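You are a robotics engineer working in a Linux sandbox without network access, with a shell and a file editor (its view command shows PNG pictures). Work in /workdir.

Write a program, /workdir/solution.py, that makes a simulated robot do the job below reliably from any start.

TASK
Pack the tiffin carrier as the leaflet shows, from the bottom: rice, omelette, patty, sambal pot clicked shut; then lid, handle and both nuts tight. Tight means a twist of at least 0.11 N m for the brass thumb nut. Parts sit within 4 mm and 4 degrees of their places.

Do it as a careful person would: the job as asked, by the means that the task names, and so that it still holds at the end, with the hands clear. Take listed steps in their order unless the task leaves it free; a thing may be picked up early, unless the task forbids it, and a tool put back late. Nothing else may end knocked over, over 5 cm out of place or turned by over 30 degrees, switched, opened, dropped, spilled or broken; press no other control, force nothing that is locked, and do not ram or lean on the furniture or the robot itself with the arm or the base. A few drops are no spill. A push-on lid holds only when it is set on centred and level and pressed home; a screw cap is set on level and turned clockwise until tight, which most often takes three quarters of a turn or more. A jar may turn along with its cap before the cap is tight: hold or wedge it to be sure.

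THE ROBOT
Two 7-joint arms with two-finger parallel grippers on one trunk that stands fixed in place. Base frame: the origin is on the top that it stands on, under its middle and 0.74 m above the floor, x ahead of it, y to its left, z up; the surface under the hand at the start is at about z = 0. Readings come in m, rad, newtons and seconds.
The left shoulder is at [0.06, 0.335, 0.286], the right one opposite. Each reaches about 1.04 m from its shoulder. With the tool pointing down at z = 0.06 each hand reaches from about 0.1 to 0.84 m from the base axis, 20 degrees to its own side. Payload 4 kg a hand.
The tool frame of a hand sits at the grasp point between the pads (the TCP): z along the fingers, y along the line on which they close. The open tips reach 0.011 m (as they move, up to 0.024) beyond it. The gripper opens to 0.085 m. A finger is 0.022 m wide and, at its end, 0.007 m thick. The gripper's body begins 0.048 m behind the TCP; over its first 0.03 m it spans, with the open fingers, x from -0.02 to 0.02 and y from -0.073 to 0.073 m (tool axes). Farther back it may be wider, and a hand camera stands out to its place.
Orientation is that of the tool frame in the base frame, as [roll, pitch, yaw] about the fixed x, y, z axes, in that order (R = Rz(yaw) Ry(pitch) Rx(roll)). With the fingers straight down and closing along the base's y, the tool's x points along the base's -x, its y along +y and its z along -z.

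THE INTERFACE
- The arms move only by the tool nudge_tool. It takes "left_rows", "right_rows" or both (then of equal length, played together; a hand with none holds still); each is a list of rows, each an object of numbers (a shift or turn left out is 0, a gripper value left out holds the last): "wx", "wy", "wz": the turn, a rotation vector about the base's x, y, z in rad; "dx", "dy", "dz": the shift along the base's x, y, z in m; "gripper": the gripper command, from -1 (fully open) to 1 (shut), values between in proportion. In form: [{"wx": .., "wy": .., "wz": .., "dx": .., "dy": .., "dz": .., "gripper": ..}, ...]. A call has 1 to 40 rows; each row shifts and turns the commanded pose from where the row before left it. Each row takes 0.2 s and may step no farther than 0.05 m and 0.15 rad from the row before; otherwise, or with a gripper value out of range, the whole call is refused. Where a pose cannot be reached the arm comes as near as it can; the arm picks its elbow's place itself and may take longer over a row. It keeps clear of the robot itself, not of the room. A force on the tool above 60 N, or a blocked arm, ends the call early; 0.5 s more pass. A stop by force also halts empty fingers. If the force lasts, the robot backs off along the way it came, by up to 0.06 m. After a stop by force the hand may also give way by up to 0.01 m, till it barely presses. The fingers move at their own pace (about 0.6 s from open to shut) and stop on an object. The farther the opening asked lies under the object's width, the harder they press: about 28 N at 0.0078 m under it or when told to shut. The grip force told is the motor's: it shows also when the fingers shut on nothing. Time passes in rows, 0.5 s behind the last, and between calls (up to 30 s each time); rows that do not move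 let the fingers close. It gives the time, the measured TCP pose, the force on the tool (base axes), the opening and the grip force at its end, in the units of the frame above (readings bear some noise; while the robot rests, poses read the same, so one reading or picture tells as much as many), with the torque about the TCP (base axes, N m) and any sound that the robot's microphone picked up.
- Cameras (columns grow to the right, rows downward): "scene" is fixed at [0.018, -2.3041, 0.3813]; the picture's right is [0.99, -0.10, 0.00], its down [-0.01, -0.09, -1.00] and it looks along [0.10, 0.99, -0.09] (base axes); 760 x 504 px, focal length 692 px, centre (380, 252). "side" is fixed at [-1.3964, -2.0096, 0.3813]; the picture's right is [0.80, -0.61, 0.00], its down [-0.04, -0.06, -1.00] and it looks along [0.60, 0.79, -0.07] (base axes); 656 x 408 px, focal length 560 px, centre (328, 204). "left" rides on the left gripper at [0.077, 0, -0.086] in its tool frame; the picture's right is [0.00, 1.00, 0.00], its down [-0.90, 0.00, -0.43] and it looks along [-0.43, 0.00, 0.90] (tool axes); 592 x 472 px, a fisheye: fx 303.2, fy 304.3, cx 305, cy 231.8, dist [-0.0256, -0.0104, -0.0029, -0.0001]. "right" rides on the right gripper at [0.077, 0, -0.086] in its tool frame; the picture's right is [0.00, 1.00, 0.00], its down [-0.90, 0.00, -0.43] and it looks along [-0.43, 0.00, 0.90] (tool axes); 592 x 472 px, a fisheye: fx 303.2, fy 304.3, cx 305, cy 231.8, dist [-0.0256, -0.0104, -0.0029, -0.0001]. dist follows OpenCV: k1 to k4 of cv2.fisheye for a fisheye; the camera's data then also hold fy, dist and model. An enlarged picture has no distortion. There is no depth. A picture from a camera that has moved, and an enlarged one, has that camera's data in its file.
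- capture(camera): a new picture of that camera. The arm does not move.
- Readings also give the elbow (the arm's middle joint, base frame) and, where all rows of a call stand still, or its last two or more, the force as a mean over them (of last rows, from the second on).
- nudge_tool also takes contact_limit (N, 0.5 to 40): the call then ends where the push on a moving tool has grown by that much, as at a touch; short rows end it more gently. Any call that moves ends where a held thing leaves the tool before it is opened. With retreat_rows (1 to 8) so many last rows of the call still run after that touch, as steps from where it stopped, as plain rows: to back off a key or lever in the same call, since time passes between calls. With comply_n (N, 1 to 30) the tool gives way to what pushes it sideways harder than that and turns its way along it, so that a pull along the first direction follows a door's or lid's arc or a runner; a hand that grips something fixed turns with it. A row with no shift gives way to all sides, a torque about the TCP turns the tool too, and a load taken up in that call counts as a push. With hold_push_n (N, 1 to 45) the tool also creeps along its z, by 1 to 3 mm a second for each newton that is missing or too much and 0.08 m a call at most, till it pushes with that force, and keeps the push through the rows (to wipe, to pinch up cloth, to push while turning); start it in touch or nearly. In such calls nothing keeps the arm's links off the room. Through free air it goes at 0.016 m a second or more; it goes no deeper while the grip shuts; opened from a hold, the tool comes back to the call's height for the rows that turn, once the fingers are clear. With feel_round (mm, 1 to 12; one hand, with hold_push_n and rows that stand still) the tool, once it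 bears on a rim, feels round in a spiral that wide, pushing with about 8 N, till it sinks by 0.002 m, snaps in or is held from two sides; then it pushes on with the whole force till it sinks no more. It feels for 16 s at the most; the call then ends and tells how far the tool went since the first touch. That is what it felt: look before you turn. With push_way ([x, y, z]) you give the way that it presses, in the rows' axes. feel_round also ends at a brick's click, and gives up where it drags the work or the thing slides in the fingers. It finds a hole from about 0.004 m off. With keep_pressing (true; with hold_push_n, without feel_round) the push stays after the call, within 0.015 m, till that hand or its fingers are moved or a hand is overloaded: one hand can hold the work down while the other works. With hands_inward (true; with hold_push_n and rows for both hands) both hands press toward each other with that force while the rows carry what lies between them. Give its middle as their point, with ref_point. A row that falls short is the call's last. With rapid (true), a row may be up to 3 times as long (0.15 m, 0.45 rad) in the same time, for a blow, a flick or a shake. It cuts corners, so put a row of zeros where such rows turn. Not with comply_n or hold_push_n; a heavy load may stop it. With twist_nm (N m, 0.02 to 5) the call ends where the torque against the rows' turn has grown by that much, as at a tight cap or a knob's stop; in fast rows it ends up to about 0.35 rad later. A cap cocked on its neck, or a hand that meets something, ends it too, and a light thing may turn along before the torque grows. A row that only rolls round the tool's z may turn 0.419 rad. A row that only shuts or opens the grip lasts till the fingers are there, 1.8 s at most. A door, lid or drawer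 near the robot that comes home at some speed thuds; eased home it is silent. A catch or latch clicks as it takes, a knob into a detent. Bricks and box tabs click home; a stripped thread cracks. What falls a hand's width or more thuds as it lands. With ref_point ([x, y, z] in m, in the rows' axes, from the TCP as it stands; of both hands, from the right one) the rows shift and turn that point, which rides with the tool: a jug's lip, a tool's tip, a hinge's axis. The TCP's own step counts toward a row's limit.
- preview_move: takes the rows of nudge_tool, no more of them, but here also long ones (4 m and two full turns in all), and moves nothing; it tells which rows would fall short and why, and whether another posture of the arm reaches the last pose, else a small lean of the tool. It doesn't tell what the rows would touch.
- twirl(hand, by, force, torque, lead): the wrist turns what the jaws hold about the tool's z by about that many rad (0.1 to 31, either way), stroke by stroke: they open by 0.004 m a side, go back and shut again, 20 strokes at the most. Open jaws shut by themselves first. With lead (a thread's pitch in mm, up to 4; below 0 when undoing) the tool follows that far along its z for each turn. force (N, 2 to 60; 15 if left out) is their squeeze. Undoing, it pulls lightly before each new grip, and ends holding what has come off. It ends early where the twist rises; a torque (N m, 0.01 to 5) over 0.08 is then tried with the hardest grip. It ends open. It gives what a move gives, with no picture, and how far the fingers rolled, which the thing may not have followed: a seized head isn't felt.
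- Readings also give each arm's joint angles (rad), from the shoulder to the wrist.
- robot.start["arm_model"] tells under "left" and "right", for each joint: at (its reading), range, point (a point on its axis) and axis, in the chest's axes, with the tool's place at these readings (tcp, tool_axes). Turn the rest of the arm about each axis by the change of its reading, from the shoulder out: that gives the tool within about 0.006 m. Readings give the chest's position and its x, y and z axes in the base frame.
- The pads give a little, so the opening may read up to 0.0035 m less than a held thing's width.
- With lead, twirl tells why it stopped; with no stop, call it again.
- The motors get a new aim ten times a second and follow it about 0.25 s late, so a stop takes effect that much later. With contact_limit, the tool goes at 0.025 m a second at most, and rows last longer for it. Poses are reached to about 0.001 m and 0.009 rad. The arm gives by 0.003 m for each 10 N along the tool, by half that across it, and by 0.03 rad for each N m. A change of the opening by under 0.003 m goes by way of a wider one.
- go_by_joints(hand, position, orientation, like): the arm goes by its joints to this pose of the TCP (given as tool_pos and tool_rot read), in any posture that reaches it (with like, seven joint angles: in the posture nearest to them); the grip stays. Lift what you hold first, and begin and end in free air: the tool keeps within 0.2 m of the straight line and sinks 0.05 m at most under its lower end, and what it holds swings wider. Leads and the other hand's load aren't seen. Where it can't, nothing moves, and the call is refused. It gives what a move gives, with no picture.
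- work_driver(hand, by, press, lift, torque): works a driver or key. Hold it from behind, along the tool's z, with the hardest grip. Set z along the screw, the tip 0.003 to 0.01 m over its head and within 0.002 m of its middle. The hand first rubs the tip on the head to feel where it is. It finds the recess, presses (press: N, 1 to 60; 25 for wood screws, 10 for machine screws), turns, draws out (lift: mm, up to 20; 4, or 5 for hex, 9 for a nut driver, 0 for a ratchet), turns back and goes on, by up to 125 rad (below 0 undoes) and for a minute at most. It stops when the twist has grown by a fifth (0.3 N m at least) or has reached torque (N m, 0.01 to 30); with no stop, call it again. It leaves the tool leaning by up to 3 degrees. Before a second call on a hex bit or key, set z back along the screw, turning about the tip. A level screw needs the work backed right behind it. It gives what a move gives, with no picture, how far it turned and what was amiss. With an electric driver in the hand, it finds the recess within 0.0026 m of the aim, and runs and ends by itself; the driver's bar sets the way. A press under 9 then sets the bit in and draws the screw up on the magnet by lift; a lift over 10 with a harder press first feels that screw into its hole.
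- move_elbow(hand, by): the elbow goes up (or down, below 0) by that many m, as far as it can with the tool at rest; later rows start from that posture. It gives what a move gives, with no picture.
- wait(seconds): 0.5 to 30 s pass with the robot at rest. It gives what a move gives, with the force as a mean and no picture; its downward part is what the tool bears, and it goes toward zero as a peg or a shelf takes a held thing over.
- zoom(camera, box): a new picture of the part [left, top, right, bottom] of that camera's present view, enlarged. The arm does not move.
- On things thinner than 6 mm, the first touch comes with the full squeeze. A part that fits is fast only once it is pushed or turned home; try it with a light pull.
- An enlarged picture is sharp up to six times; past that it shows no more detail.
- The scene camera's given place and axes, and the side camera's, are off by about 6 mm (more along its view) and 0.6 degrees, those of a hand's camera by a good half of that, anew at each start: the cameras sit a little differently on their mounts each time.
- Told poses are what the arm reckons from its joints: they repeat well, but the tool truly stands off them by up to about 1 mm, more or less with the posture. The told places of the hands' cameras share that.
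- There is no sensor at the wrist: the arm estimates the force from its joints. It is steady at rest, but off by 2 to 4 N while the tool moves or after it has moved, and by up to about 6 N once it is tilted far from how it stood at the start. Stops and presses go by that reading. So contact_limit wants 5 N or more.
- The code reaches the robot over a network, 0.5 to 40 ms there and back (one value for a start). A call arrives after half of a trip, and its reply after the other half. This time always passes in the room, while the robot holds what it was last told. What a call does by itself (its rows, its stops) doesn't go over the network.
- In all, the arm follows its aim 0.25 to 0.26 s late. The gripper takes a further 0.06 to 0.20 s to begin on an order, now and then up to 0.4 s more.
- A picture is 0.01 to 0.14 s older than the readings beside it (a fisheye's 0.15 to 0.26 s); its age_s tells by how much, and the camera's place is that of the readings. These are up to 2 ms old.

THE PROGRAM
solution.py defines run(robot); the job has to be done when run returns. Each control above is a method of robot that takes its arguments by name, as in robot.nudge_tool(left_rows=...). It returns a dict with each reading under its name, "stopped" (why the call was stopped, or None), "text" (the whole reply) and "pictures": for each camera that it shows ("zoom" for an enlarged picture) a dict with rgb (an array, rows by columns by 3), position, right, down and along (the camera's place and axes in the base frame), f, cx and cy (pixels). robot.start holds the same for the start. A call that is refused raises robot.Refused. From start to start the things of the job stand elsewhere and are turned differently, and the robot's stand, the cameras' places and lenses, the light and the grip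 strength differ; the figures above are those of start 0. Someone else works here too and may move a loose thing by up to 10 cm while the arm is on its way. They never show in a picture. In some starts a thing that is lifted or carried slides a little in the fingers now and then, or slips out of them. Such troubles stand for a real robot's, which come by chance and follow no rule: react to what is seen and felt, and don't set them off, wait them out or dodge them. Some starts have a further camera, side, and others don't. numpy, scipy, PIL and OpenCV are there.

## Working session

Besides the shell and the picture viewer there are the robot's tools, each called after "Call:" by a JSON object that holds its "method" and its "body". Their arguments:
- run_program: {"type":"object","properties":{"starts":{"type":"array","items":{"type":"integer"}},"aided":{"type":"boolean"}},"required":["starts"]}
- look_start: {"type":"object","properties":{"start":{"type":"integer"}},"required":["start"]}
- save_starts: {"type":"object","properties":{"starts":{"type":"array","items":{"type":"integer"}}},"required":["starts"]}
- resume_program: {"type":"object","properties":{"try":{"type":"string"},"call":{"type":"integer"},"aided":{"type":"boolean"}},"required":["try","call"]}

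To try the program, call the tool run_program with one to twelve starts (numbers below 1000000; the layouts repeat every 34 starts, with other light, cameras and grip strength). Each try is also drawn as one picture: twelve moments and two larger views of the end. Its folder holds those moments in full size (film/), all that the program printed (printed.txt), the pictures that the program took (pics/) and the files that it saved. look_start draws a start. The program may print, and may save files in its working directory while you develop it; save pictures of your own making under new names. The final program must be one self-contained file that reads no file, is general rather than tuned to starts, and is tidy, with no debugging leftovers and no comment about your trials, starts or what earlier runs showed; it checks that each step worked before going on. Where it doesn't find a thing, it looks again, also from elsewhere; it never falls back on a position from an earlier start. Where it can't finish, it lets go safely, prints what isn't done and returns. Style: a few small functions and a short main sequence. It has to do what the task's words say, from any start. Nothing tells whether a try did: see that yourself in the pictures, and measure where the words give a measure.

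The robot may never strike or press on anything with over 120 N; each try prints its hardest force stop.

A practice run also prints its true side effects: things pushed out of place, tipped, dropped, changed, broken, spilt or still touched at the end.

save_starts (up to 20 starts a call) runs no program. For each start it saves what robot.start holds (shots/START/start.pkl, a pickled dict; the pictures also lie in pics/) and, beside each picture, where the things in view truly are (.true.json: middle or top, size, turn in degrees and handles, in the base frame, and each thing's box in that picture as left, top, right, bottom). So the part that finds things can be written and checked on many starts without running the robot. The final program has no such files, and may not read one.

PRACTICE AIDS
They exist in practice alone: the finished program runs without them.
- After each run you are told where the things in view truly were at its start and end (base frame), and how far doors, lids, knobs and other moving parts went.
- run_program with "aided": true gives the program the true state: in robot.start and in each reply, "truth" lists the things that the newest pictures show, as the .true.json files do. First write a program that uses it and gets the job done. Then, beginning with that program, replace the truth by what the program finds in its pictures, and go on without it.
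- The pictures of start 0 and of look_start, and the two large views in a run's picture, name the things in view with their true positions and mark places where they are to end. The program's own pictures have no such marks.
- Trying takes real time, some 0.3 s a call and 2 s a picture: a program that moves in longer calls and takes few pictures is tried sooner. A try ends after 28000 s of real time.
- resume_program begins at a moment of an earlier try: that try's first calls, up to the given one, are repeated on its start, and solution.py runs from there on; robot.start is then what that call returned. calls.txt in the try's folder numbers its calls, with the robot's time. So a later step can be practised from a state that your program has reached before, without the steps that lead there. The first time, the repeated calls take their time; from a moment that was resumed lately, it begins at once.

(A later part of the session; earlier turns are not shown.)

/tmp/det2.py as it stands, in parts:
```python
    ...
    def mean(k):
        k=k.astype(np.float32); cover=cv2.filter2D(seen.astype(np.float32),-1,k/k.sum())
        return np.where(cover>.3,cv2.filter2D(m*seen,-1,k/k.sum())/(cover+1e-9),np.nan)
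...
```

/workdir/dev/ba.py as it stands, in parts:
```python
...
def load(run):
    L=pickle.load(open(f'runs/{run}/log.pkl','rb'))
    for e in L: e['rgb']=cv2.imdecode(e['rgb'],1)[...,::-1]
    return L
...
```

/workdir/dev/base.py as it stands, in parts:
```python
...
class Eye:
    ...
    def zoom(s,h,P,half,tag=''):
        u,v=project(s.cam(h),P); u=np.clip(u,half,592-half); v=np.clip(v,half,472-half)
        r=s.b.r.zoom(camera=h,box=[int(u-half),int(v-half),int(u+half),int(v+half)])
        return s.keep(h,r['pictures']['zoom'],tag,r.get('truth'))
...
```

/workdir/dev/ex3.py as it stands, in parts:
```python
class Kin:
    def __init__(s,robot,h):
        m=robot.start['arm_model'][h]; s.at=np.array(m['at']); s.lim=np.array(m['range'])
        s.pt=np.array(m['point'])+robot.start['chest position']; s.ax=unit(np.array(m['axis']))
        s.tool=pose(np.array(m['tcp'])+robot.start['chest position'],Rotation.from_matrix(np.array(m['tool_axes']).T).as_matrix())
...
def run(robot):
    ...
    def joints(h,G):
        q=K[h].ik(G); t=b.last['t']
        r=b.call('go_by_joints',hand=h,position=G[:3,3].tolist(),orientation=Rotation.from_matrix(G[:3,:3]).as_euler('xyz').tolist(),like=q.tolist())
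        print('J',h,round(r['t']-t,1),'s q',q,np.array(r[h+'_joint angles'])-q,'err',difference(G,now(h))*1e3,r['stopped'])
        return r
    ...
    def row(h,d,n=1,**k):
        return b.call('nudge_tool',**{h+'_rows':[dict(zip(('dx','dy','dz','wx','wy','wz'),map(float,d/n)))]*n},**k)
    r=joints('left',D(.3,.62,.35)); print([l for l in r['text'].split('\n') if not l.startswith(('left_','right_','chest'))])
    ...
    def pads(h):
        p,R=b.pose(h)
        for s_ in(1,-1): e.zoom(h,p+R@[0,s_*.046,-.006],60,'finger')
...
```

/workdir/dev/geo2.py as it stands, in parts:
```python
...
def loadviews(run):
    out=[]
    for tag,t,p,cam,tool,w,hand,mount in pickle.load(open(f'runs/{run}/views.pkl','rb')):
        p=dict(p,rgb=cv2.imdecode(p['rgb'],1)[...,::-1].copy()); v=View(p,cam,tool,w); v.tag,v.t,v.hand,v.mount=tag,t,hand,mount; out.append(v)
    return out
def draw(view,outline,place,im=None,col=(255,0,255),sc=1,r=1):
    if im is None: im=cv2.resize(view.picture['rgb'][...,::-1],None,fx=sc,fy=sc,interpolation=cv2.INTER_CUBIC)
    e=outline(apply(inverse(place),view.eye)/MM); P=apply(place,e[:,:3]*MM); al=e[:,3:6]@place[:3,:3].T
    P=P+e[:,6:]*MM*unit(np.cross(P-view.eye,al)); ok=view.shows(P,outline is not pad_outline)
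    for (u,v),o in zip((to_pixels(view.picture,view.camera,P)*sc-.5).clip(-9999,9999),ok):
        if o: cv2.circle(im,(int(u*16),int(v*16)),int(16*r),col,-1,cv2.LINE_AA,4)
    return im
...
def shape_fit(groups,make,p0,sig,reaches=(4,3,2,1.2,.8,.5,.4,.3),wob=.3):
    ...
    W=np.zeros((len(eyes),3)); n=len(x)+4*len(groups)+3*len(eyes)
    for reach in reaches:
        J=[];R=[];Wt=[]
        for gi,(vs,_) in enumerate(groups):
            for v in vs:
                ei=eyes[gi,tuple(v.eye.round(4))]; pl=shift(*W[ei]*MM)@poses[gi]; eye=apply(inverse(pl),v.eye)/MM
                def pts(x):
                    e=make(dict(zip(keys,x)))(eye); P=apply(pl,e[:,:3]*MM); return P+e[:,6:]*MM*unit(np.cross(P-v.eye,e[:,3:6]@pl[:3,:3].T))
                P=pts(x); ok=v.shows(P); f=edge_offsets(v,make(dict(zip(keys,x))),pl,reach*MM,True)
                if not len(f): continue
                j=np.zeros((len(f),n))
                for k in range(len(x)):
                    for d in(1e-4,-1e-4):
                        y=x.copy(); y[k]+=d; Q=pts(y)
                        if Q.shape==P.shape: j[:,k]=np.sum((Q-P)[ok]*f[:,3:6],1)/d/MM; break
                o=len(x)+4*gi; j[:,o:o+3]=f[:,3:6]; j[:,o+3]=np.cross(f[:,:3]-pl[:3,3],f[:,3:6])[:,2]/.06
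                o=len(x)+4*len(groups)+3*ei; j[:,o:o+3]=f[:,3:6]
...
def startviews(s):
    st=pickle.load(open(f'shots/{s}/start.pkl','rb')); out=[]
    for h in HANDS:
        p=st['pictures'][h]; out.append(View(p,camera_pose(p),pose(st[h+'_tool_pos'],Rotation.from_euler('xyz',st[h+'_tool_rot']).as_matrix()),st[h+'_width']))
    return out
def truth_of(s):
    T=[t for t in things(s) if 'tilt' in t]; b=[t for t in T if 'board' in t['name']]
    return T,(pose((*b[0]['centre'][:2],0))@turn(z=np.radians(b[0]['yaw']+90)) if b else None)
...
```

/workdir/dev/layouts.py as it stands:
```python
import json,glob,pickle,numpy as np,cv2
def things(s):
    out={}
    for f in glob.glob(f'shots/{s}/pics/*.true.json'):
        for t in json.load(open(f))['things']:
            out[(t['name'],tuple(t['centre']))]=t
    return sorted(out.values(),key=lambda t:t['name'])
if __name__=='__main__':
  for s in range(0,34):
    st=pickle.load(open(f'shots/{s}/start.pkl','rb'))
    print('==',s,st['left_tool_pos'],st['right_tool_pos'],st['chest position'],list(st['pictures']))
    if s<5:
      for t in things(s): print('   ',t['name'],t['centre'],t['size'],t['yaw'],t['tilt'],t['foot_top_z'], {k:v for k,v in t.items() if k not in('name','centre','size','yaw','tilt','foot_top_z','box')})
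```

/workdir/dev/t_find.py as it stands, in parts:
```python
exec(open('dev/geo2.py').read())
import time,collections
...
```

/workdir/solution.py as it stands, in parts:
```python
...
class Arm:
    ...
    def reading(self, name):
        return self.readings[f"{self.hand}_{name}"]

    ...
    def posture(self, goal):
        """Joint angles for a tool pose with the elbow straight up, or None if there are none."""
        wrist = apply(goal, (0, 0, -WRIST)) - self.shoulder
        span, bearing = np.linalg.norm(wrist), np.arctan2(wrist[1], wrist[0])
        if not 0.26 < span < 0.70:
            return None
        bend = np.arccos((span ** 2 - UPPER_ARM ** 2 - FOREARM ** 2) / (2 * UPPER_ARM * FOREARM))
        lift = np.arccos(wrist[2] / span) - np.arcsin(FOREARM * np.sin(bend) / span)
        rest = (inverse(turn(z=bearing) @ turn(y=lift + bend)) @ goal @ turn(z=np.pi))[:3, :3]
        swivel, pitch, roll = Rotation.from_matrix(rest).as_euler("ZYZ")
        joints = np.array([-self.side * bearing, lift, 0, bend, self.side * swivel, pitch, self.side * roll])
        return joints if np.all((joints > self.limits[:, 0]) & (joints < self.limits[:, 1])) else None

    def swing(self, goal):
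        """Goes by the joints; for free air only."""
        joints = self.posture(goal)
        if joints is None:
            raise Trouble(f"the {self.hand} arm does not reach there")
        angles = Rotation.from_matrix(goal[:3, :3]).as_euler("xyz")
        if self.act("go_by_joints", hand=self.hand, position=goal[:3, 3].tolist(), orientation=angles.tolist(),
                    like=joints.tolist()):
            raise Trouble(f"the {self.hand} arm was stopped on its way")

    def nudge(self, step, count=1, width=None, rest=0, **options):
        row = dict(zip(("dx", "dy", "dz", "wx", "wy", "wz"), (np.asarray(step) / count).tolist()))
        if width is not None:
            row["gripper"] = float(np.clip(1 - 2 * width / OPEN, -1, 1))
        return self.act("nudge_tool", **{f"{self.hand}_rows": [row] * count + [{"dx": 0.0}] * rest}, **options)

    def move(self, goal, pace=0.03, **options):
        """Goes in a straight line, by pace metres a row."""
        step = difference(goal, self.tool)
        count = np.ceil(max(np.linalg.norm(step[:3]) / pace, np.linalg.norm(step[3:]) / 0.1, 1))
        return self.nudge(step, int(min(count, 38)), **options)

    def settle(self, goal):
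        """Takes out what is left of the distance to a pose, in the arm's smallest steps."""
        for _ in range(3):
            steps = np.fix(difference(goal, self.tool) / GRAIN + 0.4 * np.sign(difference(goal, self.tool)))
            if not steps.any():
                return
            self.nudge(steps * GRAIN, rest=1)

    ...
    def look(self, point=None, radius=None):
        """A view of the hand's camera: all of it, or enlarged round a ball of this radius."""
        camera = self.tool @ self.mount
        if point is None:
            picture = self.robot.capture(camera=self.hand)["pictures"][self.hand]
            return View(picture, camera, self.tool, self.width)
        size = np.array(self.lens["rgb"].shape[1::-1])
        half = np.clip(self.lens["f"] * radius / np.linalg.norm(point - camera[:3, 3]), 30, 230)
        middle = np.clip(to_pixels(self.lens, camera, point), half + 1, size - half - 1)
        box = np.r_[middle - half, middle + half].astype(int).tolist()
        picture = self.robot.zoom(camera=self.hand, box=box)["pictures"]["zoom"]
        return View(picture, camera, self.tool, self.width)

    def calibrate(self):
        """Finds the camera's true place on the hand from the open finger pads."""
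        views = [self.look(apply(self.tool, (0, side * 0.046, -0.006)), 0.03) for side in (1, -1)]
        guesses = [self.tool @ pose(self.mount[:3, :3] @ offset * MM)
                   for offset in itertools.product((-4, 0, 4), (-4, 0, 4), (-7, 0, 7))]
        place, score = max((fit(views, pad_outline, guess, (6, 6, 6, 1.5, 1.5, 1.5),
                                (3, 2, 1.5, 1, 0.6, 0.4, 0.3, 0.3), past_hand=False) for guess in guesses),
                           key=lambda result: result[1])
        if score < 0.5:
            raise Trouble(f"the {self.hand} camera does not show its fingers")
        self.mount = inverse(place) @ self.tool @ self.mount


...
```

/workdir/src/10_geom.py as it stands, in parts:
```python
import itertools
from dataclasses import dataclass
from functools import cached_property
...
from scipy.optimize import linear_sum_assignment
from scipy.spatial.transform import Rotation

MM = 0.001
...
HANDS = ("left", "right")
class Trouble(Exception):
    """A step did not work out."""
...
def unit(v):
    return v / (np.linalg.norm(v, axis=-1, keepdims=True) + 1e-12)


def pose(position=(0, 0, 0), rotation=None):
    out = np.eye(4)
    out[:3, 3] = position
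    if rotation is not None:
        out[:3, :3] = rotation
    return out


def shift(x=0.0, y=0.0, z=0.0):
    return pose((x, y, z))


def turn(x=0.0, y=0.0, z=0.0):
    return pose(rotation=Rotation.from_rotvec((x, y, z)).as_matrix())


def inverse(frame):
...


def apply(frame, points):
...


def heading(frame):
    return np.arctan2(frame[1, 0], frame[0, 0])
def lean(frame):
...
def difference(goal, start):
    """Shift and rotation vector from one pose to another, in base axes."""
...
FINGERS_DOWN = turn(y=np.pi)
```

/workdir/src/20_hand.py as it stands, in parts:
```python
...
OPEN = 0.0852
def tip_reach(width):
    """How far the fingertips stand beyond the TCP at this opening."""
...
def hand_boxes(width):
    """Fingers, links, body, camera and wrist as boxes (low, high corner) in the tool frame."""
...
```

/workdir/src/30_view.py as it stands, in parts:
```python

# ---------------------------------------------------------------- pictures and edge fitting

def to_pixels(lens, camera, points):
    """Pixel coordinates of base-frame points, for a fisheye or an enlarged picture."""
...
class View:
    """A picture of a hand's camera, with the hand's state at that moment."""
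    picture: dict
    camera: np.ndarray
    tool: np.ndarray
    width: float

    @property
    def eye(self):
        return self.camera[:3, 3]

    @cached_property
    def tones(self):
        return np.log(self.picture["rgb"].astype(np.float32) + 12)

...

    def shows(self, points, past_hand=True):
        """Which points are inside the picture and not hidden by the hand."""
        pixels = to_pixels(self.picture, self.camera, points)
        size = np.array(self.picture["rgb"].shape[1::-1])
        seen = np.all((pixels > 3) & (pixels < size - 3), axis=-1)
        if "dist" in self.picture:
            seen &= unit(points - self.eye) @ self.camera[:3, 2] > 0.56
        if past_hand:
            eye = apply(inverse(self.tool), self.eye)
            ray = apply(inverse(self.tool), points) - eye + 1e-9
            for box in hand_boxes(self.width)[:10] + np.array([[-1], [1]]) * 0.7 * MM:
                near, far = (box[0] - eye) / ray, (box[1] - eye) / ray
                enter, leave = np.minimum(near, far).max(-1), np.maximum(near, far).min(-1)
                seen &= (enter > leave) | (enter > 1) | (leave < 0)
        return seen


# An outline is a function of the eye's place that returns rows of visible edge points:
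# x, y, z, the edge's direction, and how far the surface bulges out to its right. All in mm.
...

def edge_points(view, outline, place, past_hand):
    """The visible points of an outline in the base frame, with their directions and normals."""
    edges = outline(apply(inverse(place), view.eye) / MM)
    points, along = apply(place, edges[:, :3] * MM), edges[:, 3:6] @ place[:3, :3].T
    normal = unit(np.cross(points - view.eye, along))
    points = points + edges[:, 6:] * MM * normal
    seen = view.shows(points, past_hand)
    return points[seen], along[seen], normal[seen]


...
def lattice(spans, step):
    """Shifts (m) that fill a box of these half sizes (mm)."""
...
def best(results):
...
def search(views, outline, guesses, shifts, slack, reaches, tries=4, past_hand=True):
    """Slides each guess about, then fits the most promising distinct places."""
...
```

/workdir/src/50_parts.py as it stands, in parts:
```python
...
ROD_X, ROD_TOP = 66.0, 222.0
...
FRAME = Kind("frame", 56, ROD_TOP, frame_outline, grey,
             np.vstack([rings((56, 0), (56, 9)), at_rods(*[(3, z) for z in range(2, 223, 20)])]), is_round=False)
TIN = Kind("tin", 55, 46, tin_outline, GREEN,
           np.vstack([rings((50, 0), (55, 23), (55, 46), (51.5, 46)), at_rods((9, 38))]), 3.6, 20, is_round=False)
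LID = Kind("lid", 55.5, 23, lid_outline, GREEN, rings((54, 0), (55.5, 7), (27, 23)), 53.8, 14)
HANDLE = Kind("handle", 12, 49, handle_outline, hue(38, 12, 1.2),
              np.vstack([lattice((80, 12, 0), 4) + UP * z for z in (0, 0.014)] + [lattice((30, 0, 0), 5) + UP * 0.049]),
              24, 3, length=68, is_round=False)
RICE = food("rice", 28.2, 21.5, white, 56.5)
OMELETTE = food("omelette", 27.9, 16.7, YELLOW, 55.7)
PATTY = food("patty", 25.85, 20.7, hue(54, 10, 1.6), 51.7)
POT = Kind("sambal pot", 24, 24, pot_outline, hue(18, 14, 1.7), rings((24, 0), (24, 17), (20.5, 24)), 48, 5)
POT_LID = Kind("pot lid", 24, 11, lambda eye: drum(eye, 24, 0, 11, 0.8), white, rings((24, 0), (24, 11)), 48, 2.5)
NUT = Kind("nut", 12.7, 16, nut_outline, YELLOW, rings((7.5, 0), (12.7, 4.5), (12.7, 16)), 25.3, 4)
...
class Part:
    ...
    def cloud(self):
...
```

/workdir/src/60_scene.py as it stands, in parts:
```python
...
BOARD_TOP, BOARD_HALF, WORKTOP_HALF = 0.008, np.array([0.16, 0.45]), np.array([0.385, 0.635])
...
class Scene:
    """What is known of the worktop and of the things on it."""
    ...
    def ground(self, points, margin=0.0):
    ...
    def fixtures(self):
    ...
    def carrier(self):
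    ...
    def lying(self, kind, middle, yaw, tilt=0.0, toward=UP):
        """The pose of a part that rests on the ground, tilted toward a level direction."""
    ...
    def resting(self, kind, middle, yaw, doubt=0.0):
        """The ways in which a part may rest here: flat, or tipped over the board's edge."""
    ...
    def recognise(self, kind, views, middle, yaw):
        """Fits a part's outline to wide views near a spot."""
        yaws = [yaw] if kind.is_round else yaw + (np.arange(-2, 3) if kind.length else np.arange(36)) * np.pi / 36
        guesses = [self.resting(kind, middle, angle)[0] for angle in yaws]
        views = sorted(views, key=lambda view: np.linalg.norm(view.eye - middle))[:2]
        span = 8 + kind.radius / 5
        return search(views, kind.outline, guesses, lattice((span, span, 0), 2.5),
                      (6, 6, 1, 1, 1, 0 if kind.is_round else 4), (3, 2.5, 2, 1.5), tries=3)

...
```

```bash
cd /workdir; python - <<'E'
import re
s=open('src/30_view.py').read()
s=s.replace('''    """A picture of a hand's camera, with the hand's state at that moment."""
    picture: dict
    camera: np.ndarray
    tool: np.ndarray
    width: float
''','''    """A picture of a hand's camera, with the boxes (tool frame) that block its sight."""
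    picture: dict
    camera: np.ndarray
    tool: np.ndarray
    screens: np.ndarray
''')
a=s.index('    def shows('); b=s.index('# An outline is')
s=s[:a]+'''    def shows(self, points):
        """Which points are inside the picture and not hidden by the hand."""
        pixels = to_pixels(self.picture, self.camera, points)
        size = np.array(self.picture["rgb"].shape[1::-1])
        seen = np.all((pixels > 3) & (pixels < size - 3), axis=-1)
        if "dist" in self.picture:
            seen &= unit(points - self.eye) @ self.camera[:3, 2] > 0.56
        eye = apply(inverse(self.tool), self.eye)
        ray = apply(inverse(self.tool), points[seen]) - eye + 1e-9
        clear = np.ones(len(ray), bool)
        for low, high in self.screens:
            near, far = (low - 0.7 * MM - eye) / ray, (high + 0.7 * MM - eye) / ray
            enter, leave = np.minimum(near, far).max(-1), np.maximum(near, far).min(-1)
            clear &= (enter > leave) | (enter > 1) | (leave < 0)
        seen[seen] = clear
        return seen

    def smoothed(self, point, size):
        """The view without the detail under this size at a point."""
        pixels = int(size * self.picture["f"] / np.linalg.norm(point - self.eye)) | 1
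        return replace(self, picture=dict(self.picture, rgb=cv2.medianBlur(self.picture["rgb"], pixels)))


'''+s[b:]
s=s.replace(', past_hand=True','').replace(', past_hand)',')')
open('src/30_view.py','w').write(s)
s=open('src/10_geom.py').read()
s=s.replace('import itertools\nfrom dataclasses import dataclass','from dataclasses import dataclass, replace')
open('src/10_geom.py','w').write(s)
s=open('src/60_scene.py').read()
s=s.replace('(3, 2.5, 2, 1.5), tries=3','(3, 2.5, 2.5), tries=3')
open('src/60_scene.py','w').write(s)
s=open('dev/geo2.py').read()
s=s.replace("v=View(p,cam,tool,w);","v=View(p,cam,tool,hand_boxes(w)[:10] if np.isscalar(w) else w);").replace("view.shows(P,outline is not pad_outline)","view.shows(P)").replace(",reach*MM,True)",",reach*MM)").replace("st[h+'_width']))","hand_boxes(st[h+'_width'])[:10]))")
open('dev/geo2.py','w').write(s)
E
grep -n past_hand src/*.py
cat > src/40_arm.py <<'E'


# ---------------------------------------------------------------- one arm

UPPER_ARM, FOREARM, WRIST, LONGEST = 0.4208, 0.3143, 0.31, 0.71
GRAIN = np.repeat([MM, np.radians(0.5)], 3)


def camera_pose(picture):
    axes = np.stack([picture["right"], picture["down"], picture["along"]], axis=1)
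    return pose(picture["position"], Rotation.from_matrix(axes).as_matrix())


class Arm:
    def __init__(self, robot, hand):
        self.robot, self.hand, self.readings, self.sounds = robot, hand, robot.start, ""
        self.side = 1 if hand == "left" else -1
        model = robot.start["arm_model"][hand]
        self.shoulder = np.add(robot.start["chest position"], model["point"][1])
        self.limits = np.array(model["range"]) + (0.08, -0.08)
        self.lens = robot.start["pictures"][hand]
        self.mount = inverse(self.tool) @ camera_pose(self.lens)

    def reading(self, name):
        return self.readings[f"{self.hand}_{name}"]

    @property
    def tool(self):
        return pose(self.reading("tool_pos"), Rotation.from_euler("xyz", self.reading("tool_rot")).as_matrix())

    @property
    def width(self):
        return self.reading("width")

    def act(self, control, may_stop=False, **arguments):
        """Runs a control that gives readings; returns why it was stopped, where that may happen."""
        try:
            self.readings = getattr(self.robot, control)(**arguments)
        except self.robot.Refused as refusal:
            raise Trouble(f"{control} was refused: {refusal}") from refusal
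        self.sounds += str(self.readings.get("heard", ""))
        if self.readings["stopped"] and not may_stop:
            raise Trouble(self.readings["stopped"])
        return self.readings["stopped"]

    def wrist(self, tool):
        """The way from the shoulder to the wrist."""
        return apply(tool, (0, 0, -WRIST)) - self.shoulder

    def posture(self, goal):
        """Joint angles for a tool pose with the elbow straight up, or None if there are none."""
        wrist = self.wrist(goal)
        span, bearing = np.linalg.norm(wrist), np.arctan2(wrist[1], wrist[0])
        if not 0.26 < span < LONGEST:
            return None
        bend = np.arccos((span ** 2 - UPPER_ARM ** 2 - FOREARM ** 2) / (2 * UPPER_ARM * FOREARM))
        lift = np.arccos(wrist[2] / span) - np.arcsin(FOREARM * np.sin(bend) / span)
        rest = (inverse(turn(z=bearing) @ turn(y=lift + bend)) @ goal @ turn(z=np.pi))[:3, :3]
        swivel, pitch, roll = Rotation.from_matrix(rest).as_euler("ZYZ")
        joints = np.array([-self.side * bearing, lift, 0, bend, self.side * swivel, pitch, self.side * roll])
        return joints if np.all((joints > self.limits[:, 0]) & (joints < self.limits[:, 1])) else None

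    def swing(self, goal):
        """Goes by the joints, with the arm drawn in half way through a wide swing; for free air only."""
        joints = self.posture(goal)
        if joints is None:
            raise Trouble(f"the {self.hand} arm does not reach there")
        bearings = [np.arctan2(*self.wrist(tool)[1::-1]) for tool in (self.tool, goal)]
        if np.ptp(bearings) > 0.7:
            roll = self.side * (joints[6] + self.reading("joint angles")[6]) / 2
            middle = pose((*self.shoulder[:2], goal[2, 3])) @ turn(z=np.mean(bearings)) @ shift(0.42)
            self.swing(middle @ turn(z=np.pi - roll) @ FINGERS_DOWN)
        self.act("go_by_joints", hand=self.hand, position=goal[:3, 3].tolist(), like=joints.tolist(),
                 orientation=Rotation.from_matrix(goal[:3, :3]).as_euler("xyz").tolist())

    def nudge(self, step, count=1, width=None, rest=0, **options):
        row = dict(zip(("dx", "dy", "dz", "wx", "wy", "wz"), (np.asarray(step) / count).tolist()))
        if width is not None:
            row["gripper"] = float(np.clip(1 - 2 * width / OPEN, -1, 1))
        return self.act("nudge_tool", **{f"{self.hand}_rows": [row] * count + [{"dx": 0.0}] * rest}, **options)

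    def move(self, goal, pace=0.03, **options):
        """Goes in a straight line, by pace metres a row."""
        step = difference(goal, self.tool)
        rows = max(np.linalg.norm(step[:3]) / pace, np.linalg.norm(step[3:]) / 0.1)
        return self.nudge(step, int(min(np.ceil(rows), 38)), **options) if np.any(abs(step) > GRAIN) else None

    def feel(self, goal, pace=0.005):
        """Goes slowly toward a pose until something is in the way."""
        self.move(goal, pace, contact_limit=9, may_stop=True)

    def settle(self, goal):
        """Takes out what is left of the distance to a pose, in the arm's smallest steps."""
        for _ in range(3):
            left = difference(goal, self.tool) / GRAIN
            steps = np.fix(left + 0.4 * np.sign(left))
            if not steps.any():
                return
            self.nudge(steps * GRAIN, 1 + int(np.abs(steps).max() // 10), rest=1)

    def set_grip(self, width):
        self.nudge(np.zeros(6), width=width, rest=2, may_stop=True)

    def view(self, picture):
        return View(picture, self.tool @ self.mount, self.tool, hand_boxes(self.width)[:10])

    def look(self, point=None, radius=None):
        """A view of the hand's camera: all of it, or enlarged round a ball of this radius."""
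        camera = self.tool @ self.mount
        half = np.inf if point is None else self.lens["f"] * radius / np.linalg.norm(point - camera[:3, 3])
        if half > 150:
            return self.view(self.robot.capture(camera=self.hand)["pictures"][self.hand])
        half, size = max(half, 30), np.array(self.lens["rgb"].shape[1::-1])
        middle = np.clip(to_pixels(self.lens, camera, point), half + 1, size - half - 1)
        box = np.r_[middle - half, middle + half].astype(int).tolist()
        return self.view(self.robot.zoom(camera=self.hand, box=box)["pictures"]["zoom"])

    def calibrate(self):
        """Finds the camera's true place on the hand from the open finger pads."""
        views = [replace(self.look(apply(self.tool, (0, side * 0.046, -0.006)), 0.03), screens=()) for side in (1, -1)]
        shifts = lattice((11, 11, 16), (1, 1, 2)) @ views[0].camera[:3, :3].T
        place, score = search(views, pad_outline, [self.tool], shifts, (6, 6, 6, 1.5, 1.5, 1.5),
                              (1.2, 1, 0.8, 0.6, 0.5, 0.4, 0.3, 0.3), tries=8)
        if score < 0.5:
            raise Trouble(f"the {self.hand} camera does not show its fingers")
        self.mount = inverse(place) @ self.tool @ self.mount
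E
cat > src/70_plan.py <<'E'


# ---------------------------------------------------------------- choosing grips and ways

TRAVEL_HEIGHT, SIGHT_GAP, APPROACH = 0.33, 0.025, 0.05
PICK_GAP, RELEASE_GAP = 0.016, 0.009
CORNERS = np.indices((2, 2, 2)).reshape(3, -1).T


def holds(kind):
    """Tool poses in a part's frame: those that suit the carrier, and leaning ones for awkward places."""
    def hold(pitch, side=0, angle=0.0):
        tips = shift(0, side * 0.053, kind.tips * MM + 0.011 * abs(np.sin(pitch)))
        return turn(z=angle) @ tips @ turn(y=pitch) @ shift(z=tip_reach(kind.span * MM)) @ FINGERS_DOWN

    if kind is TIN:
        return ([hold(0, side, -0.21 * side) for side in (1, -1)],
                [hold(pitch, side, angle) for pitch in (0, 0.3, -0.3) for side in (1, -1) for angle in (0.7, 0, -0.7)])
    return [hold(0)], [hold(sign * pitch) for pitch in (0.2, 0.4, 0.6, 0.785) for sign in (1, -1)]


def spins(kind):
    return [turn(z=angle) for angle in np.arange(0, 360, 10 if kind.is_round else 180) * np.pi / 180]


def aligned(kind, place, hold, tool):
    """The grip on a part that is turned most nearly as this tool pose."""
    angle = heading(inverse(place) @ tool @ inverse(hold))
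    return place @ turn(z=angle if kind.is_round else np.pi * np.round(angle / np.pi)) @ hold


def load_box(kind, hold):
    points = apply(inverse(hold), kind.cloud)
    return np.array([[points.min(axis=0), points.max(axis=0)]])


def at_height(tool, height):
    return shift(z=height - tool[2, 3]) @ tool


class Planner:
    """Judges tool poses for one part among the things that stand round it."""

    def __init__(self, scene, part=None):
        self.scene, self.part = scene, part
        others = [other.cloud for other in scene.loose if other is not part]
        self.points = np.vstack([*scene.fixtures(), scene.carrier(), *others])

    def room(self, tool, boxes):
        """The free space round boxes that ride with the tool."""
        points = apply(inverse(tool), self.points)
        points = points[np.all(np.abs(points[:, :2]) < 0.15, axis=1)][:, None]
        gaps = np.linalg.norm(np.maximum(np.maximum(boxes[:, 0] - points, points - boxes[:, 1]), 0), axis=2)
        corners = apply(tool, boxes[:, CORNERS, np.arange(3)].reshape(-1, 3))
        to_walls = WORKTOP_HALF - apply(inverse(self.scene.board), corners)[:, :2]
        to_ground = corners[:, 2] - self.scene.ground(corners, 2 * MM)
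        return min(gaps.min(initial=1), to_walls.min() - 0.005, 6 * to_ground.min())

    def way_up(self, arm, tool):
        """From a working pose straight up as far as the arm goes, then to where it can swing."""
        wrist = arm.wrist(tool)
        highest = np.sqrt(max((LONGEST - 0.005) ** 2 - np.sum(wrist[:2] ** 2), 0)) - wrist[2] + tool[2, 3]
        aloft = at_height(tool, max(TRAVEL_HEIGHT, tool[2, 3]))
        raised = at_height(tool, min(aloft[2, 3], max(highest, tool[2, 3])))
        spare = np.sqrt((LONGEST - 0.015) ** 2 - arm.wrist(aloft)[2] ** 2) / np.linalg.norm(wrist[:2])
        aloft = shift(*wrist[:2] * min(spare - 1, 0)) @ aloft
        excess = np.maximum(apply(inverse(self.scene.board), aloft[:3, 3])[:2] + 0.15 - WORKTOP_HALF, 0)
        return raised, pose(-self.scene.board[:3, :2] @ excess) @ aloft

    def merit(self, arm, tool, hold, opening, lowest):
        """Free space on the way to a pose, less a little for a twisted wrist; minus infinity if it won't do."""
        joints = arm.posture(tool)
        if joints is None or lean(tool) > 0.95 or tool[2, 2] > 0:
            return -np.inf
        kind, hand = self.part.kind, hand_boxes(self.part.kind.span * MM + opening)
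        room = self.room(tool, hand)
        raised, aloft = self.way_up(arm, tool @ shift(z=-APPROACH))
        if room < 0.002 or raised[2, 3] < lowest or arm.posture(raised) is None or arm.posture(aloft) is None:
            return -np.inf
        loaded = np.vstack([hand, load_box(kind, hold)])
        room = min(room, self.room(tool @ shift(z=-APPROACH), hand),
                   *(self.room(raised + share * (aloft - raised), loaded) for share in (0, 0.5)))
        return min(room, 0.015) - 0.002 * abs(joints[6]) - 0.01 * lean(tool) if room > 0.002 else -np.inf

    def options(self, arm, place, hold, opening, lowest=0.15):
        """The usable tool poses for a part at a place, the best first."""
        tools = [place @ spin @ hold for spin in spins(self.part.kind)]
        found = [(tool, self.merit(arm, tool, hold, opening, lowest)) for tool in tools]
        return sorted((option for option in found if option[1] > -np.inf), key=lambda option: -option[1])

    def seatings(self, arm, seat, hold):
        over_rods = self.scene.frame.place[2, 3] + ROD_TOP * MM + SIGHT_GAP + hold[2, 3]
        return self.options(arm, seat, hold, RELEASE_GAP, over_rods)

    def plan(self, arms, seat):
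        """An arm, a hold and the tool's pose at the part; and a spot to set it down, if one hold won't do it all."""
        plain, leaning = holds(self.part.kind)
        placers = [(arm, hold, found[0][1]) for arm in arms for hold in plain
                   if (found := self.seatings(arm, seat, hold))]
        direct = [((arm, hold, found[0][0], None), min(found[0][1], merit + 0.008) - stretch(arm, found[0][0]))
                  for arm, hold, merit in placers if (found := self.options(arm, self.part.place, hold, PICK_GAP))]
        if direct:
            return best(direct)[0]
        picks = [((arm, hold, found[0][0]), found[0][1] - stretch(arm, found[0][0])) for arm in arms
                 for hold in plain + leaning if (found := self.options(arm, self.part.place, hold, PICK_GAP))]
        for (arm, hold, tool), _ in sorted(picks, key=lambda pick: -pick[1]):
            for placer, _, _ in placers:
                if (spot := self.free_spot(arm, hold, placer)) is not None:
                    return arm, hold, tool, spot
        raise Trouble(f"there is no way to take hold of the {self.part.kind.name}")

    def free_spot(self, arm, hold, next_arm):
        """A tool pose that sets the part down on a clear flat spot, handy for the next arm."""
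        kind = self.part.kind
        size = np.linalg.norm(kind.cloud[:, :2], axis=1).max()
        spots = apply(self.scene.board, lattice((260, 520, 0), 20))
        spots = spots[self.scene.ground(spots, size + 0.02) == self.scene.ground(spots, -size)]
        clear = KDTree(self.points[:, :2]).query(spots[:, :2])[0] - size
        strain = sum(np.abs(np.linalg.norm(spots[:, :2] - each.shoulder[:2], axis=1) - 0.42) for each in (arm, next_arm))
        for index in np.argsort(0.15 * strain - np.minimum(clear, 0.07))[:12]:
            for yaw in np.arange(4) * np.pi / 4 if clear[index] > 0.02 else ():
                place = self.scene.lying(kind, spots[index], yaw)
                found = self.options(arm, place, hold, PICK_GAP)
                if found and any(self.options(next_arm, place, plain, PICK_GAP) for plain in holds(kind)[0]):
                    return found[0][0]
        return None

    def vantage(self, arm, tool, boxes, targets):
        """The tool pose shifted so that its camera sees all these points, from as nearly overhead as can be."""
        overhead = np.mean(targets, axis=0) - (tool @ arm.mount)[:3, 3]
        for offset in sorted(lattice((140, 140, 0), 10), key=np.linalg.norm):
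            spot = shift(*(overhead + offset)[:2]) @ tool
            sight = View(arm.lens, spot @ arm.mount, spot, np.delete(boxes, (10, 11), axis=0))
            if sight.shows(targets).all() and arm.posture(spot) is not None and self.room(spot, boxes) > 0.012:
                return spot
        return None


def stretch(arm, tool):
    """A small cost for working near the end of the arm's reach."""
    return 0.05 * max(np.linalg.norm(arm.wrist(tool)) - 0.5, 0)
E
sed -i 's/^from scipy.spatial.transform import Rotation/from scipy.spatial import KDTree\nfrom scipy.spatial.transform import Rotation/' src/10_geom.py
cat > dev/t_plan.py <<'E'
exec(open('dev/geo2.py').read())
import time,warnings; warnings.simplefilter('ignore')
NAMES={'enamel tin':TIN,'enamel lid':LID,'spring onion omelette':OMELETTE,'brass thumb nut':NUT,'potato patty':PATTY,'sambal pot':POT,'rice mound':RICE,'sambal pot lid':POT_LID,'tiffin frame':FRAME,'carrying handle':HANDLE}
SEATS=[(TIN,0,3),(RICE,0,6),(TIN,0,45),(OMELETTE,0,48),(TIN,0,87),(PATTY,0,90),(TIN,0,129),(POT,0,132),(POT_LID,0,149),(LID,0,171),(HANDLE,0,194),(NUT,66,208),(NUT,-66,208)]
class R: pass
for s in map(int,sys.argv[1:]) if sys.argv[1:] else range(34):
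    T,B=truth_of(s)
    if B is None: continue
    rb=R(); rb.start=pickle.load(open(f'shots/{s}/start.pkl','rb')); arms=[Arm(rb,h) for h in HANDS]; sc=Scene(B); t0=time.time()
    for t in T:
        if 'leaflet' in t['name']: sc.leaflet=pose((*t['centre'][:2],0))@turn(z=np.radians(t['yaw']+90))
        elif t['name'] in NAMES:
            k=NAMES[t['name']]; P=sc.resting(k,np.array(t['centre']),np.radians(t['yaw']))[0]
            if abs(np.degrees(lean(P))-t['tilt'])>5:
                l=apply(inverse(B),t['centre'])[:2]; by=abs(l)-BOARD_HALF; o=B[:3,:2]@(np.sign(l)*(by==by.max())); P=sc.lying(k,np.array(t['centre']),np.radians(t['yaw']),np.radians(t['tilt']),o)
            if k is FRAME: sc.frame=Part(k,P)
            else: sc.loose.append(Part(k,P))
    out=[]
    for k,x,z in SEATS:
        c=[p for p in sc.loose if p.kind is k]; seat=sc.frame.place@shift(x*MM,0,z*MM)
        if c:
          p=min(c,key=lambda p:(apply(inverse(B),p.middle)[1]<0,p.middle[0])); o=k.name[:3]+':'
          try:
            for i in range(3):
                pl=Planner(sc,p); arm,hold,tool,spot=pl.plan(arms,seat); o+=arm.hand[0].upper()+'%.0f'%(pl.room(tool,hand_boxes(k.span*MM+PICK_GAP)).clip(0,.099)*1e3)
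                if spot is None: break
                o+='(%.0f)>'%np.degrees(lean(tool)); p.place=spot@inverse(hold)
            S=pl.seatings(arm,seat,hold); tips=apply(sc.frame.place,np.array([[66,0,222],[-66,0,222]])*MM); boxes=np.vstack([hand_boxes(k.span*MM),load_box(k,hold)])
            for j,(tl,m) in enumerate(S):
                v=pl.vantage(arm,at_height(tl,.23+SIGHT_GAP+hold[2,3]),boxes,(tips[:,None]+lattice((12,12,0),12)).reshape(-1,3))
                if v is not None: break
            o+='/%.0f'%(pl.room(tl,hand_boxes(k.span*MM+RELEASE_GAP))*1e3)+('' if j==0 else '#%d'%j)+('NOVANT' if v is None else '')
          except Trouble as e: o+='FAIL'
          out.append(o); sc.loose.remove(p)
        sc.stack.append(Part(k,shift(x*MM,0,z*MM)))
    print(s,'%.0fs'%(time.time()-t0),*out,flush=True)
E
(python dev/t_plan.py $(seq 0 16) > /tmp/p1.txt 2>&1 & python dev/t_plan.py $(seq 17 33) > /tmp/p2.txt 2>&1; wait); cat /tmp/p1.txt /tmp/p2.txt
```

```text
src/40_arm.py:105:                              (1.2, 1, 0.8, 0.6, 0.5, 0.4, 0.3, 0.3), tries=8, past_hand=False)
0 5s tin:L56(17)>L39/14 ric:L20(0)>R32/4 tin:L43/16 ome:L50/4 tin:R45/16 pat:R35/4 tin:L84/16 sam:R42/3 pot:R35/6 lid:L99/17 han:L27/4 nut:L23(22)>L19/7 nut:L33/7
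1 4s tin:L56(17)>L95/14 ric:L61(0)>R61/4 tin:L27/16 ome:L16/4 tin:L77/16 pat:R20/4 tin:L82/16 sam:R22/3 pot:R35/6 lid:L94/17 han:L27/4 nut:L33/5 nut:R33/7
2 4s tin:R46/14 ric:L34(23)>L21/4 tin:L82/16 ome:L43/4 tin:L64/16 pat:R29/4 tin:R39/16 sam:R30/3 pot:R35/6 lid:L59/17 han:L6(45)>L27/4 nut:L24/7 nut:R33/7
3 5s tin:R15/14 ric:R42/4 tin:L19/16 ome:L61/4 tin:L65/16 pat:R22/4 tin:R16/16 sam:R50/3 pot:L16/6 lid:L99/17 han:L11/4 nut:R33(23)>R25/7 nut:R33/7
4 5s tin:R24/14 ric:L40(35)>L31/4 tin:L37/16 ome:L34(11)>L50/4 tin:L56/16 pat:R62(26)>L49/4 tin:R45/16 sam:R41/3 pot:R35/6 lid:L99/17 han:L27/4 nut:R33/5 nut:R33/5
5 5s tin:L18/14 ric:L35(23)>R16/4 tin:L39/16 ome:L60(11)>L56/4 tin:L65/16 pat:R57(23)>L31/4 tin:R26/16 sam:R44/3 pot:R31/6 lid:L70/17 han:L10(23)>L27/4 nut:R33/5 nut:R31/5
6 5s tin:R47/14 ric:L59(23)>L50/4 tin:L32/16 ome:L27/4 tin:L93/16 pat:R57(27)>L42/4 tin:R56/16 sam:R52/3 pot:R35(11)>L35/6 lid:L99/17 han:L22/4 nut:L33/7 nut:R33/7
7 5s tin:R31/2#1 ric:L20/4 tin:L15/2#1 ome:L67(9)>L39/4 tin:L18/2#1 pat:L18/4 tin:R12/2#1 sam:R50/3 pot:R35/6 lid:L99/17 han:R27/4 nut:R33/7 nut:R28/7
8 4s tin:R42/14 ric:L42/4 tin:L40/16 ome:L59(23)>L61/4 tin:R13/16 pat:R39/4 tin:R22/16 sam:R27/3 pot:L35/6 lid:L99/17 han:R27/4 nut:R33/7 nut:R33/7
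9 5s tin:L18/14 ric:L51(32)>L37/4 tin:L40/16 ome:L60(11)>L57/4 tin:L29/16 pat:R48(32)>L42/4 tin:R17/16 sam:L16/3 pot:R42(23)>L35/6 lid:L99/17 han:L4/4 nut:R17/7 nut:FAIL
10 7s tin:L24/14 ric:R18/4 tin:L38/16 ome:L59(23)>L61/4 tin:R18/16 pat:R57(23)>L18/4 tin:R26/16 sam:L25/3 pot:R28/6 lid:L99/17 han:R25/4 nut:R33(11)>R33/7 nut:R33/7
11 4s tin:L90/14 ric:R24/4 tin:R79/16 ome:L36(23)>L61/4 tin:L24/16 pat:R30/4 tin:R91/16 sam:R50/3 pot:R35/6 lid:L80/17 han:R27/4 nut:R33/5 nut:R33/7
12 4s tin:L26(17)>L87/14 ric:L59(23)>L19/4 tin:L42/16 ome:L58/4 tin:R18/16 pat:R15/4 tin:R43/16 sam:R27/3 pot:R16/6 lid:L56/17 han:L4(45)>R27/4 nut:L33/7 nut:L33/5
13 5s tin:R40/14 ric:L49/4 tin:L63/16 ome:L60(11)>L51/4 tin:L30/16 pat:R57(23)>L41/4 tin:R29/16 sam:R50/3 pot:R35(11)>R27/6 lid:L17/17 han:L27/4 nut:L22/7 nut:R16/7
14 5s tin:L16/14 ric:L52(23)>L24/4 tin:L49/16 ome:L61/4 tin:L41/16 pat:R58(11)>L50/4 tin:R49/16 sam:R36/3 pot:R35/6 lid:L99/17 han:L27/4 nut:L23/7 nut:R33/7
15 6s tin:R18/14 ric:R61/4 tin:R78/16 ome:L49/4 tin:R51(11)>L28/16 pat:R58/4 tin:R45/16 sam:R37(34)>R50/3 pot:R35/6 lid:L99/17 han:R24/4 nut:R22(23)>R33/5 nut:R33/7
17 5s tin:L18/14 ric:R23(14)>L35/4 tin:L41/16 ome:L38(11)>L61/4 tin:R61(12)>R99/16 pat:R21/4 tin:R24/16 sam:R17/3 pot:R32/6 lid:L99/17 han:R27/4 nut:R33(11)>R33/7 nut:R33/7
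18 5s tin:R97/14 ric:L36(34)>L18/4 tin:L78/16 ome:R61/4 tin:R19(17)>L31/16 pat:R26/4 tin:R44/16 sam:R56(11)>R50/3 pot:R30/6 lid:L79/17 han:R27/4 nut:R33/7 nut:R17/5
19 4s tin:L23/14 ric:L39(35)>L31/4 tin:L25/16 ome:L61/4 tin:L50/16 pat:R26/4 tin:R41/16 sam:R50/3 pot:R34(23)>L35/6 lid:L86/17 han:R27/4 nut:L33/7 nut:R33/7
20 5s tin:R45/14NOVANT ric:L25(36)>L31/4 tin:L71/16 ome:L61/4 tin:L67/16 pat:R50(11)>L45/4 tin:R33/16NOVANT sam:R38(34)>R44/3 pot:R16/6 lid:L93/17 han:R27/4 nut:R33/7 nut:R19/7
21 5s tin:R50/14 ric:L15(23)>L41/4 tin:L69/16 ome:L59(23)>L55/4 tin:L74/16 pat:R17/4 tin:R37/16 sam:R49(23)>R26/3 pot:R24/6 lid:L99/17 han:L27/4 nut:R33/7 nut:R15/7
22 4s tin:L32(17)>L88/14 ric:L42(11)>L19/4 tin:L39/16 ome:L61/4 tin:L63/16 pat:L31/4 tin:R47/16NOVANT sam:L50/3 pot:L35/6 lid:L99/17 han:R2(30)>L27/4 nut:L33/7 nut:L33/7
23 6s tin:L20/14 ric:R16/4 tin:L70/16 ome:L60(11)>L60/4 tin:L43/16 pat:R58/4 tin:R49/16 sam:R40(11)>L38/3 pot:R35/6 lid:L99/17 han:R27/4 nut:R32(34)>R28/7 nut:R33/7
24 5s tin:R50/14 ric:L36/4 tin:L34/16 ome:L60(11)>L24/4 tin:L48/16 pat:L16/4 tin:R56/16 sam:R50/3 pot:R34(23)>R29/6 lid:L74/17 han:L27/4 nut:L33/7 nut:R33(11)>R19/7
25 4s tin:L73(17)>L95/14 ric:R16(33)>R31/4 tin:L55/16 ome:L44/4 tin:R61/16 pat:L28/4 tin:R29/16 sam:R35/3 pot:R35/6 lid:L99/17 han:L11/4 nut:R31/7 nut:R33/7
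26 6s tin:R52/14 ric:L36/4 tin:L33/16 ome:L60(11)>L32/4 tin:L36/16 pat:R49/4 tin:R41/16 sam:R33/3 pot:R35(11)>L35/6 lid:L88/17 han:L27/4 nut:R33(23)>L21/7 nut:R33/7
27 5s tin:L18/14 ric:L59(23)>L19/4 tin:L19/16 ome:L44/4 tin:L70/16 pat:R33/4 tin:R24/16NOVANT sam:R50/3 pot:R35/6 lid:L99/17 han:L10/4 nut:L33/7 nut:L33/7
28 6s tin:L24/14 ric:L57/4 tin:L25/16 ome:L17/4 tin:R18/16 pat:L17/4 tin:R40/16 sam:R50/3 pot:R34(23)>L35/6 lid:L99(23)>L66/17 han:R19/4 nut:R33(11)>R24/7 nut:R33/7
29 5s tin:R42/14 ric:L69(26)>L31/4 tin:L76/16 ome:L50/4 tin:L19/16 pat:R58/4 tin:R44/16 sam:R50(11)>L50/3 pot:R17(23)>L35/6 lid:L99/17 han:L27/4 nut:L18/7 nut:R33/7
30 5s tin:R87/14 ric:R61/4 tin:L43/16 ome:L68(16)>L61/4 tin:R18/16 pat:L18/4 tin:R40/16 sam:R50/3 pot:R35(11)>L17/6 lid:L99/17 han:R7(45)>L27/4 nut:R33/7 nut:FAIL
31 4s tin:R18/14 ric:L66(17)>L25/4 tin:L98/16 ome:L57/4 tin:R77/16 pat:R46/4 tin:R46/16 sam:R50/3 pot:L6/6 lid:L99/17 han:L4/4 nut:L27/7 nut:R33/7
32 5s tin:R18/14 ric:R61/4 tin:L52/16 ome:R15/4 tin:L36(0)>L45/16 pat:L19/4 tin:R19/16 sam:R49(23)>R50/3 pot:R35/6 lid:L99/17 han:R11/4 nut:R33/7 nut:R33/7
33 4s tin:R63/14 ric:R18/4 tin:L57/16 ome:L33/4 tin:R18/16 pat:R17/4 tin:R28/16 sam:L11/3 pot:R30/6 lid:L72/17 han:L11/4 nut:R8/7 nut:R33/7
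```

```bash
cd /workdir; cat > /tmp/a.py <<'E'
src=open('dev/t_plan.py').read().split("    out=[]")[0]
exec(src+'''
    p=[p for p in sc.loose if p.kind is HANDLE][0]; sc.loose=[p]; pl=Planner(sc,p); hold=holds(HANDLE)[0][0]
    print(s,'handle',apply(inverse(B),p.middle),round(np.degrees(heading(p.place))),round(np.degrees(lean(p.place))),'frame',apply(inverse(B),sc.frame.middle),round(np.degrees(heading(sc.frame.place))),'leaf',apply(inverse(B),sc.leaflet[:3,3]))
    for sp in spins(HANDLE):
        tool=p.place@sp@hold; hb=hand_boxes(.04)
        print('  ',[a.posture(tool) is not None for a in arms],np.array([pl.room(tool,hb[i:i+1]) for i in range(12)])*1e3,pl.room(tool@shift(z=-.05),hb))
''')
E
python /tmp/a.py 2 5 9 12 22 30 31 7
```

```text
2 handle [0.11 0.   0.03] -90 0 frame [ 0.01 -0.03  0.12] 86 leaf [ 0.29 -0.02  0.  ]
   [True, True] [26.76 53.49 61.66 43.37 18.84 14.43 34.99 34.68 34.68 57.   79.7  46.7 ] 0.0346828018834951
   [True, True] [18.84 14.43 34.99 34.68 26.76 53.49 61.66 43.37 34.68 57.   88.91 57.08] 0.034682801883495144
5 handle [0.14 0.01 0.03] -84 0 frame [0.01 0.02 0.12] -27 leaf [0.29 0.02 0.  ]
   [True, True] [26.76 31.57 39.46 20.67 26.76 38.51 31.    7.    7.   35.   69.87 46.29] 0.007002749677068765
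   [True, True] [26.76 38.51 31.    7.   26.76 31.57 39.46 20.67  7.   35.   60.9  30.96] 0.007002749677068765
9 handle [ 0.16 -0.    0.03] -84 0 frame [-0.02  0.    0.12] -90 leaf [ 0.29 -0.02  0.  ]
   [True, True] [15.83 15.79 22.9   3.97 26.76 60.5  74.47 63.47 16.85 52.04 85.24 81.71] 0.029040569389598144
   [True, True] [26.76 60.5  74.47 63.47 15.83 15.79 22.9   3.97 16.85 52.04 71.79 70.44] 0.029040569389598127
12 handle [0.08 0.02 0.03] 87 0 frame [-0.02  0.    0.12] -90 leaf [ 0.3  -0.02  0.  ]
   [True, True] [ 9.52  6.36 34.46 31.35 26.76 55.62 64.59 66.98 31.35 54.46 70.54 40.22] 0.03134552044160022
   [True, True] [26.76 55.62 64.59 66.98  9.52  6.36 34.46 31.35 31.35 54.46 77.45 44.45] 0.03134552044160026
22 handle [-0.18  0.02  0.03] -87 21 frame [0.   0.03 0.12] -165 leaf [ 0.28 -0.06  0.  ]
   [False, True] [53.46 73.91 77.7  56.62  0.54 39.48 47.6  34.58 31.98 11.85  0.    0.  ] 0.0
   [False, True] [ 0.54 39.48 47.6  34.58 53.46 73.91 77.7  56.62 31.98 11.85 85.79 80.1 ] 0.010720019338397974
30 handle [ 0.08 -0.03  0.03] -89 0 frame [-0.02  0.    0.12] -90 leaf [0.29 0.02 0.  ]
   [True, True] [26.76 59.59 68.1  70.04 13.19  9.76 34.48 32.24 32.24 56.04 76.74 46.32] 0.03223602886430432
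   [True, True] [13.19  9.76 34.48 32.24 26.76 59.59 68.1  70.04 32.24 56.04 79.04 46.04] 0.03223602886430426
31 handle [0.16 0.07 0.03] 91 0 frame [0.04 0.01 0.12] -69 leaf [0.29 0.02 0.  ]
   [True, True] [26.76 42.7  47.69 40.62 15.66 14.67 23.05  4.39 17.22 52.8  76.96 60.77] 0.029282284579120996
   [True, True] [15.66 14.67 23.05  4.39 26.76 42.7  47.69 40.62 17.22 52.8  82.78 79.12] 0.029282284579121038
7 handle [0.08 0.03 0.03] 158 0 frame [-0.12 -0.02  0.12] -126 leaf [ 0.29 -0.01  0.  ]
   [True, True] [ 26.76  80.76 123.28 111.1   26.76  80.76 103.68  92.97 105.43 115.75  86.28 116.05] 0.1162227824555217
   [True, True] [ 26.76  80.76 103.68  92.97  26.76  80.76 123.28 111.1  105.43 115.75 124.97 165.43] 0.11622278245552171
```

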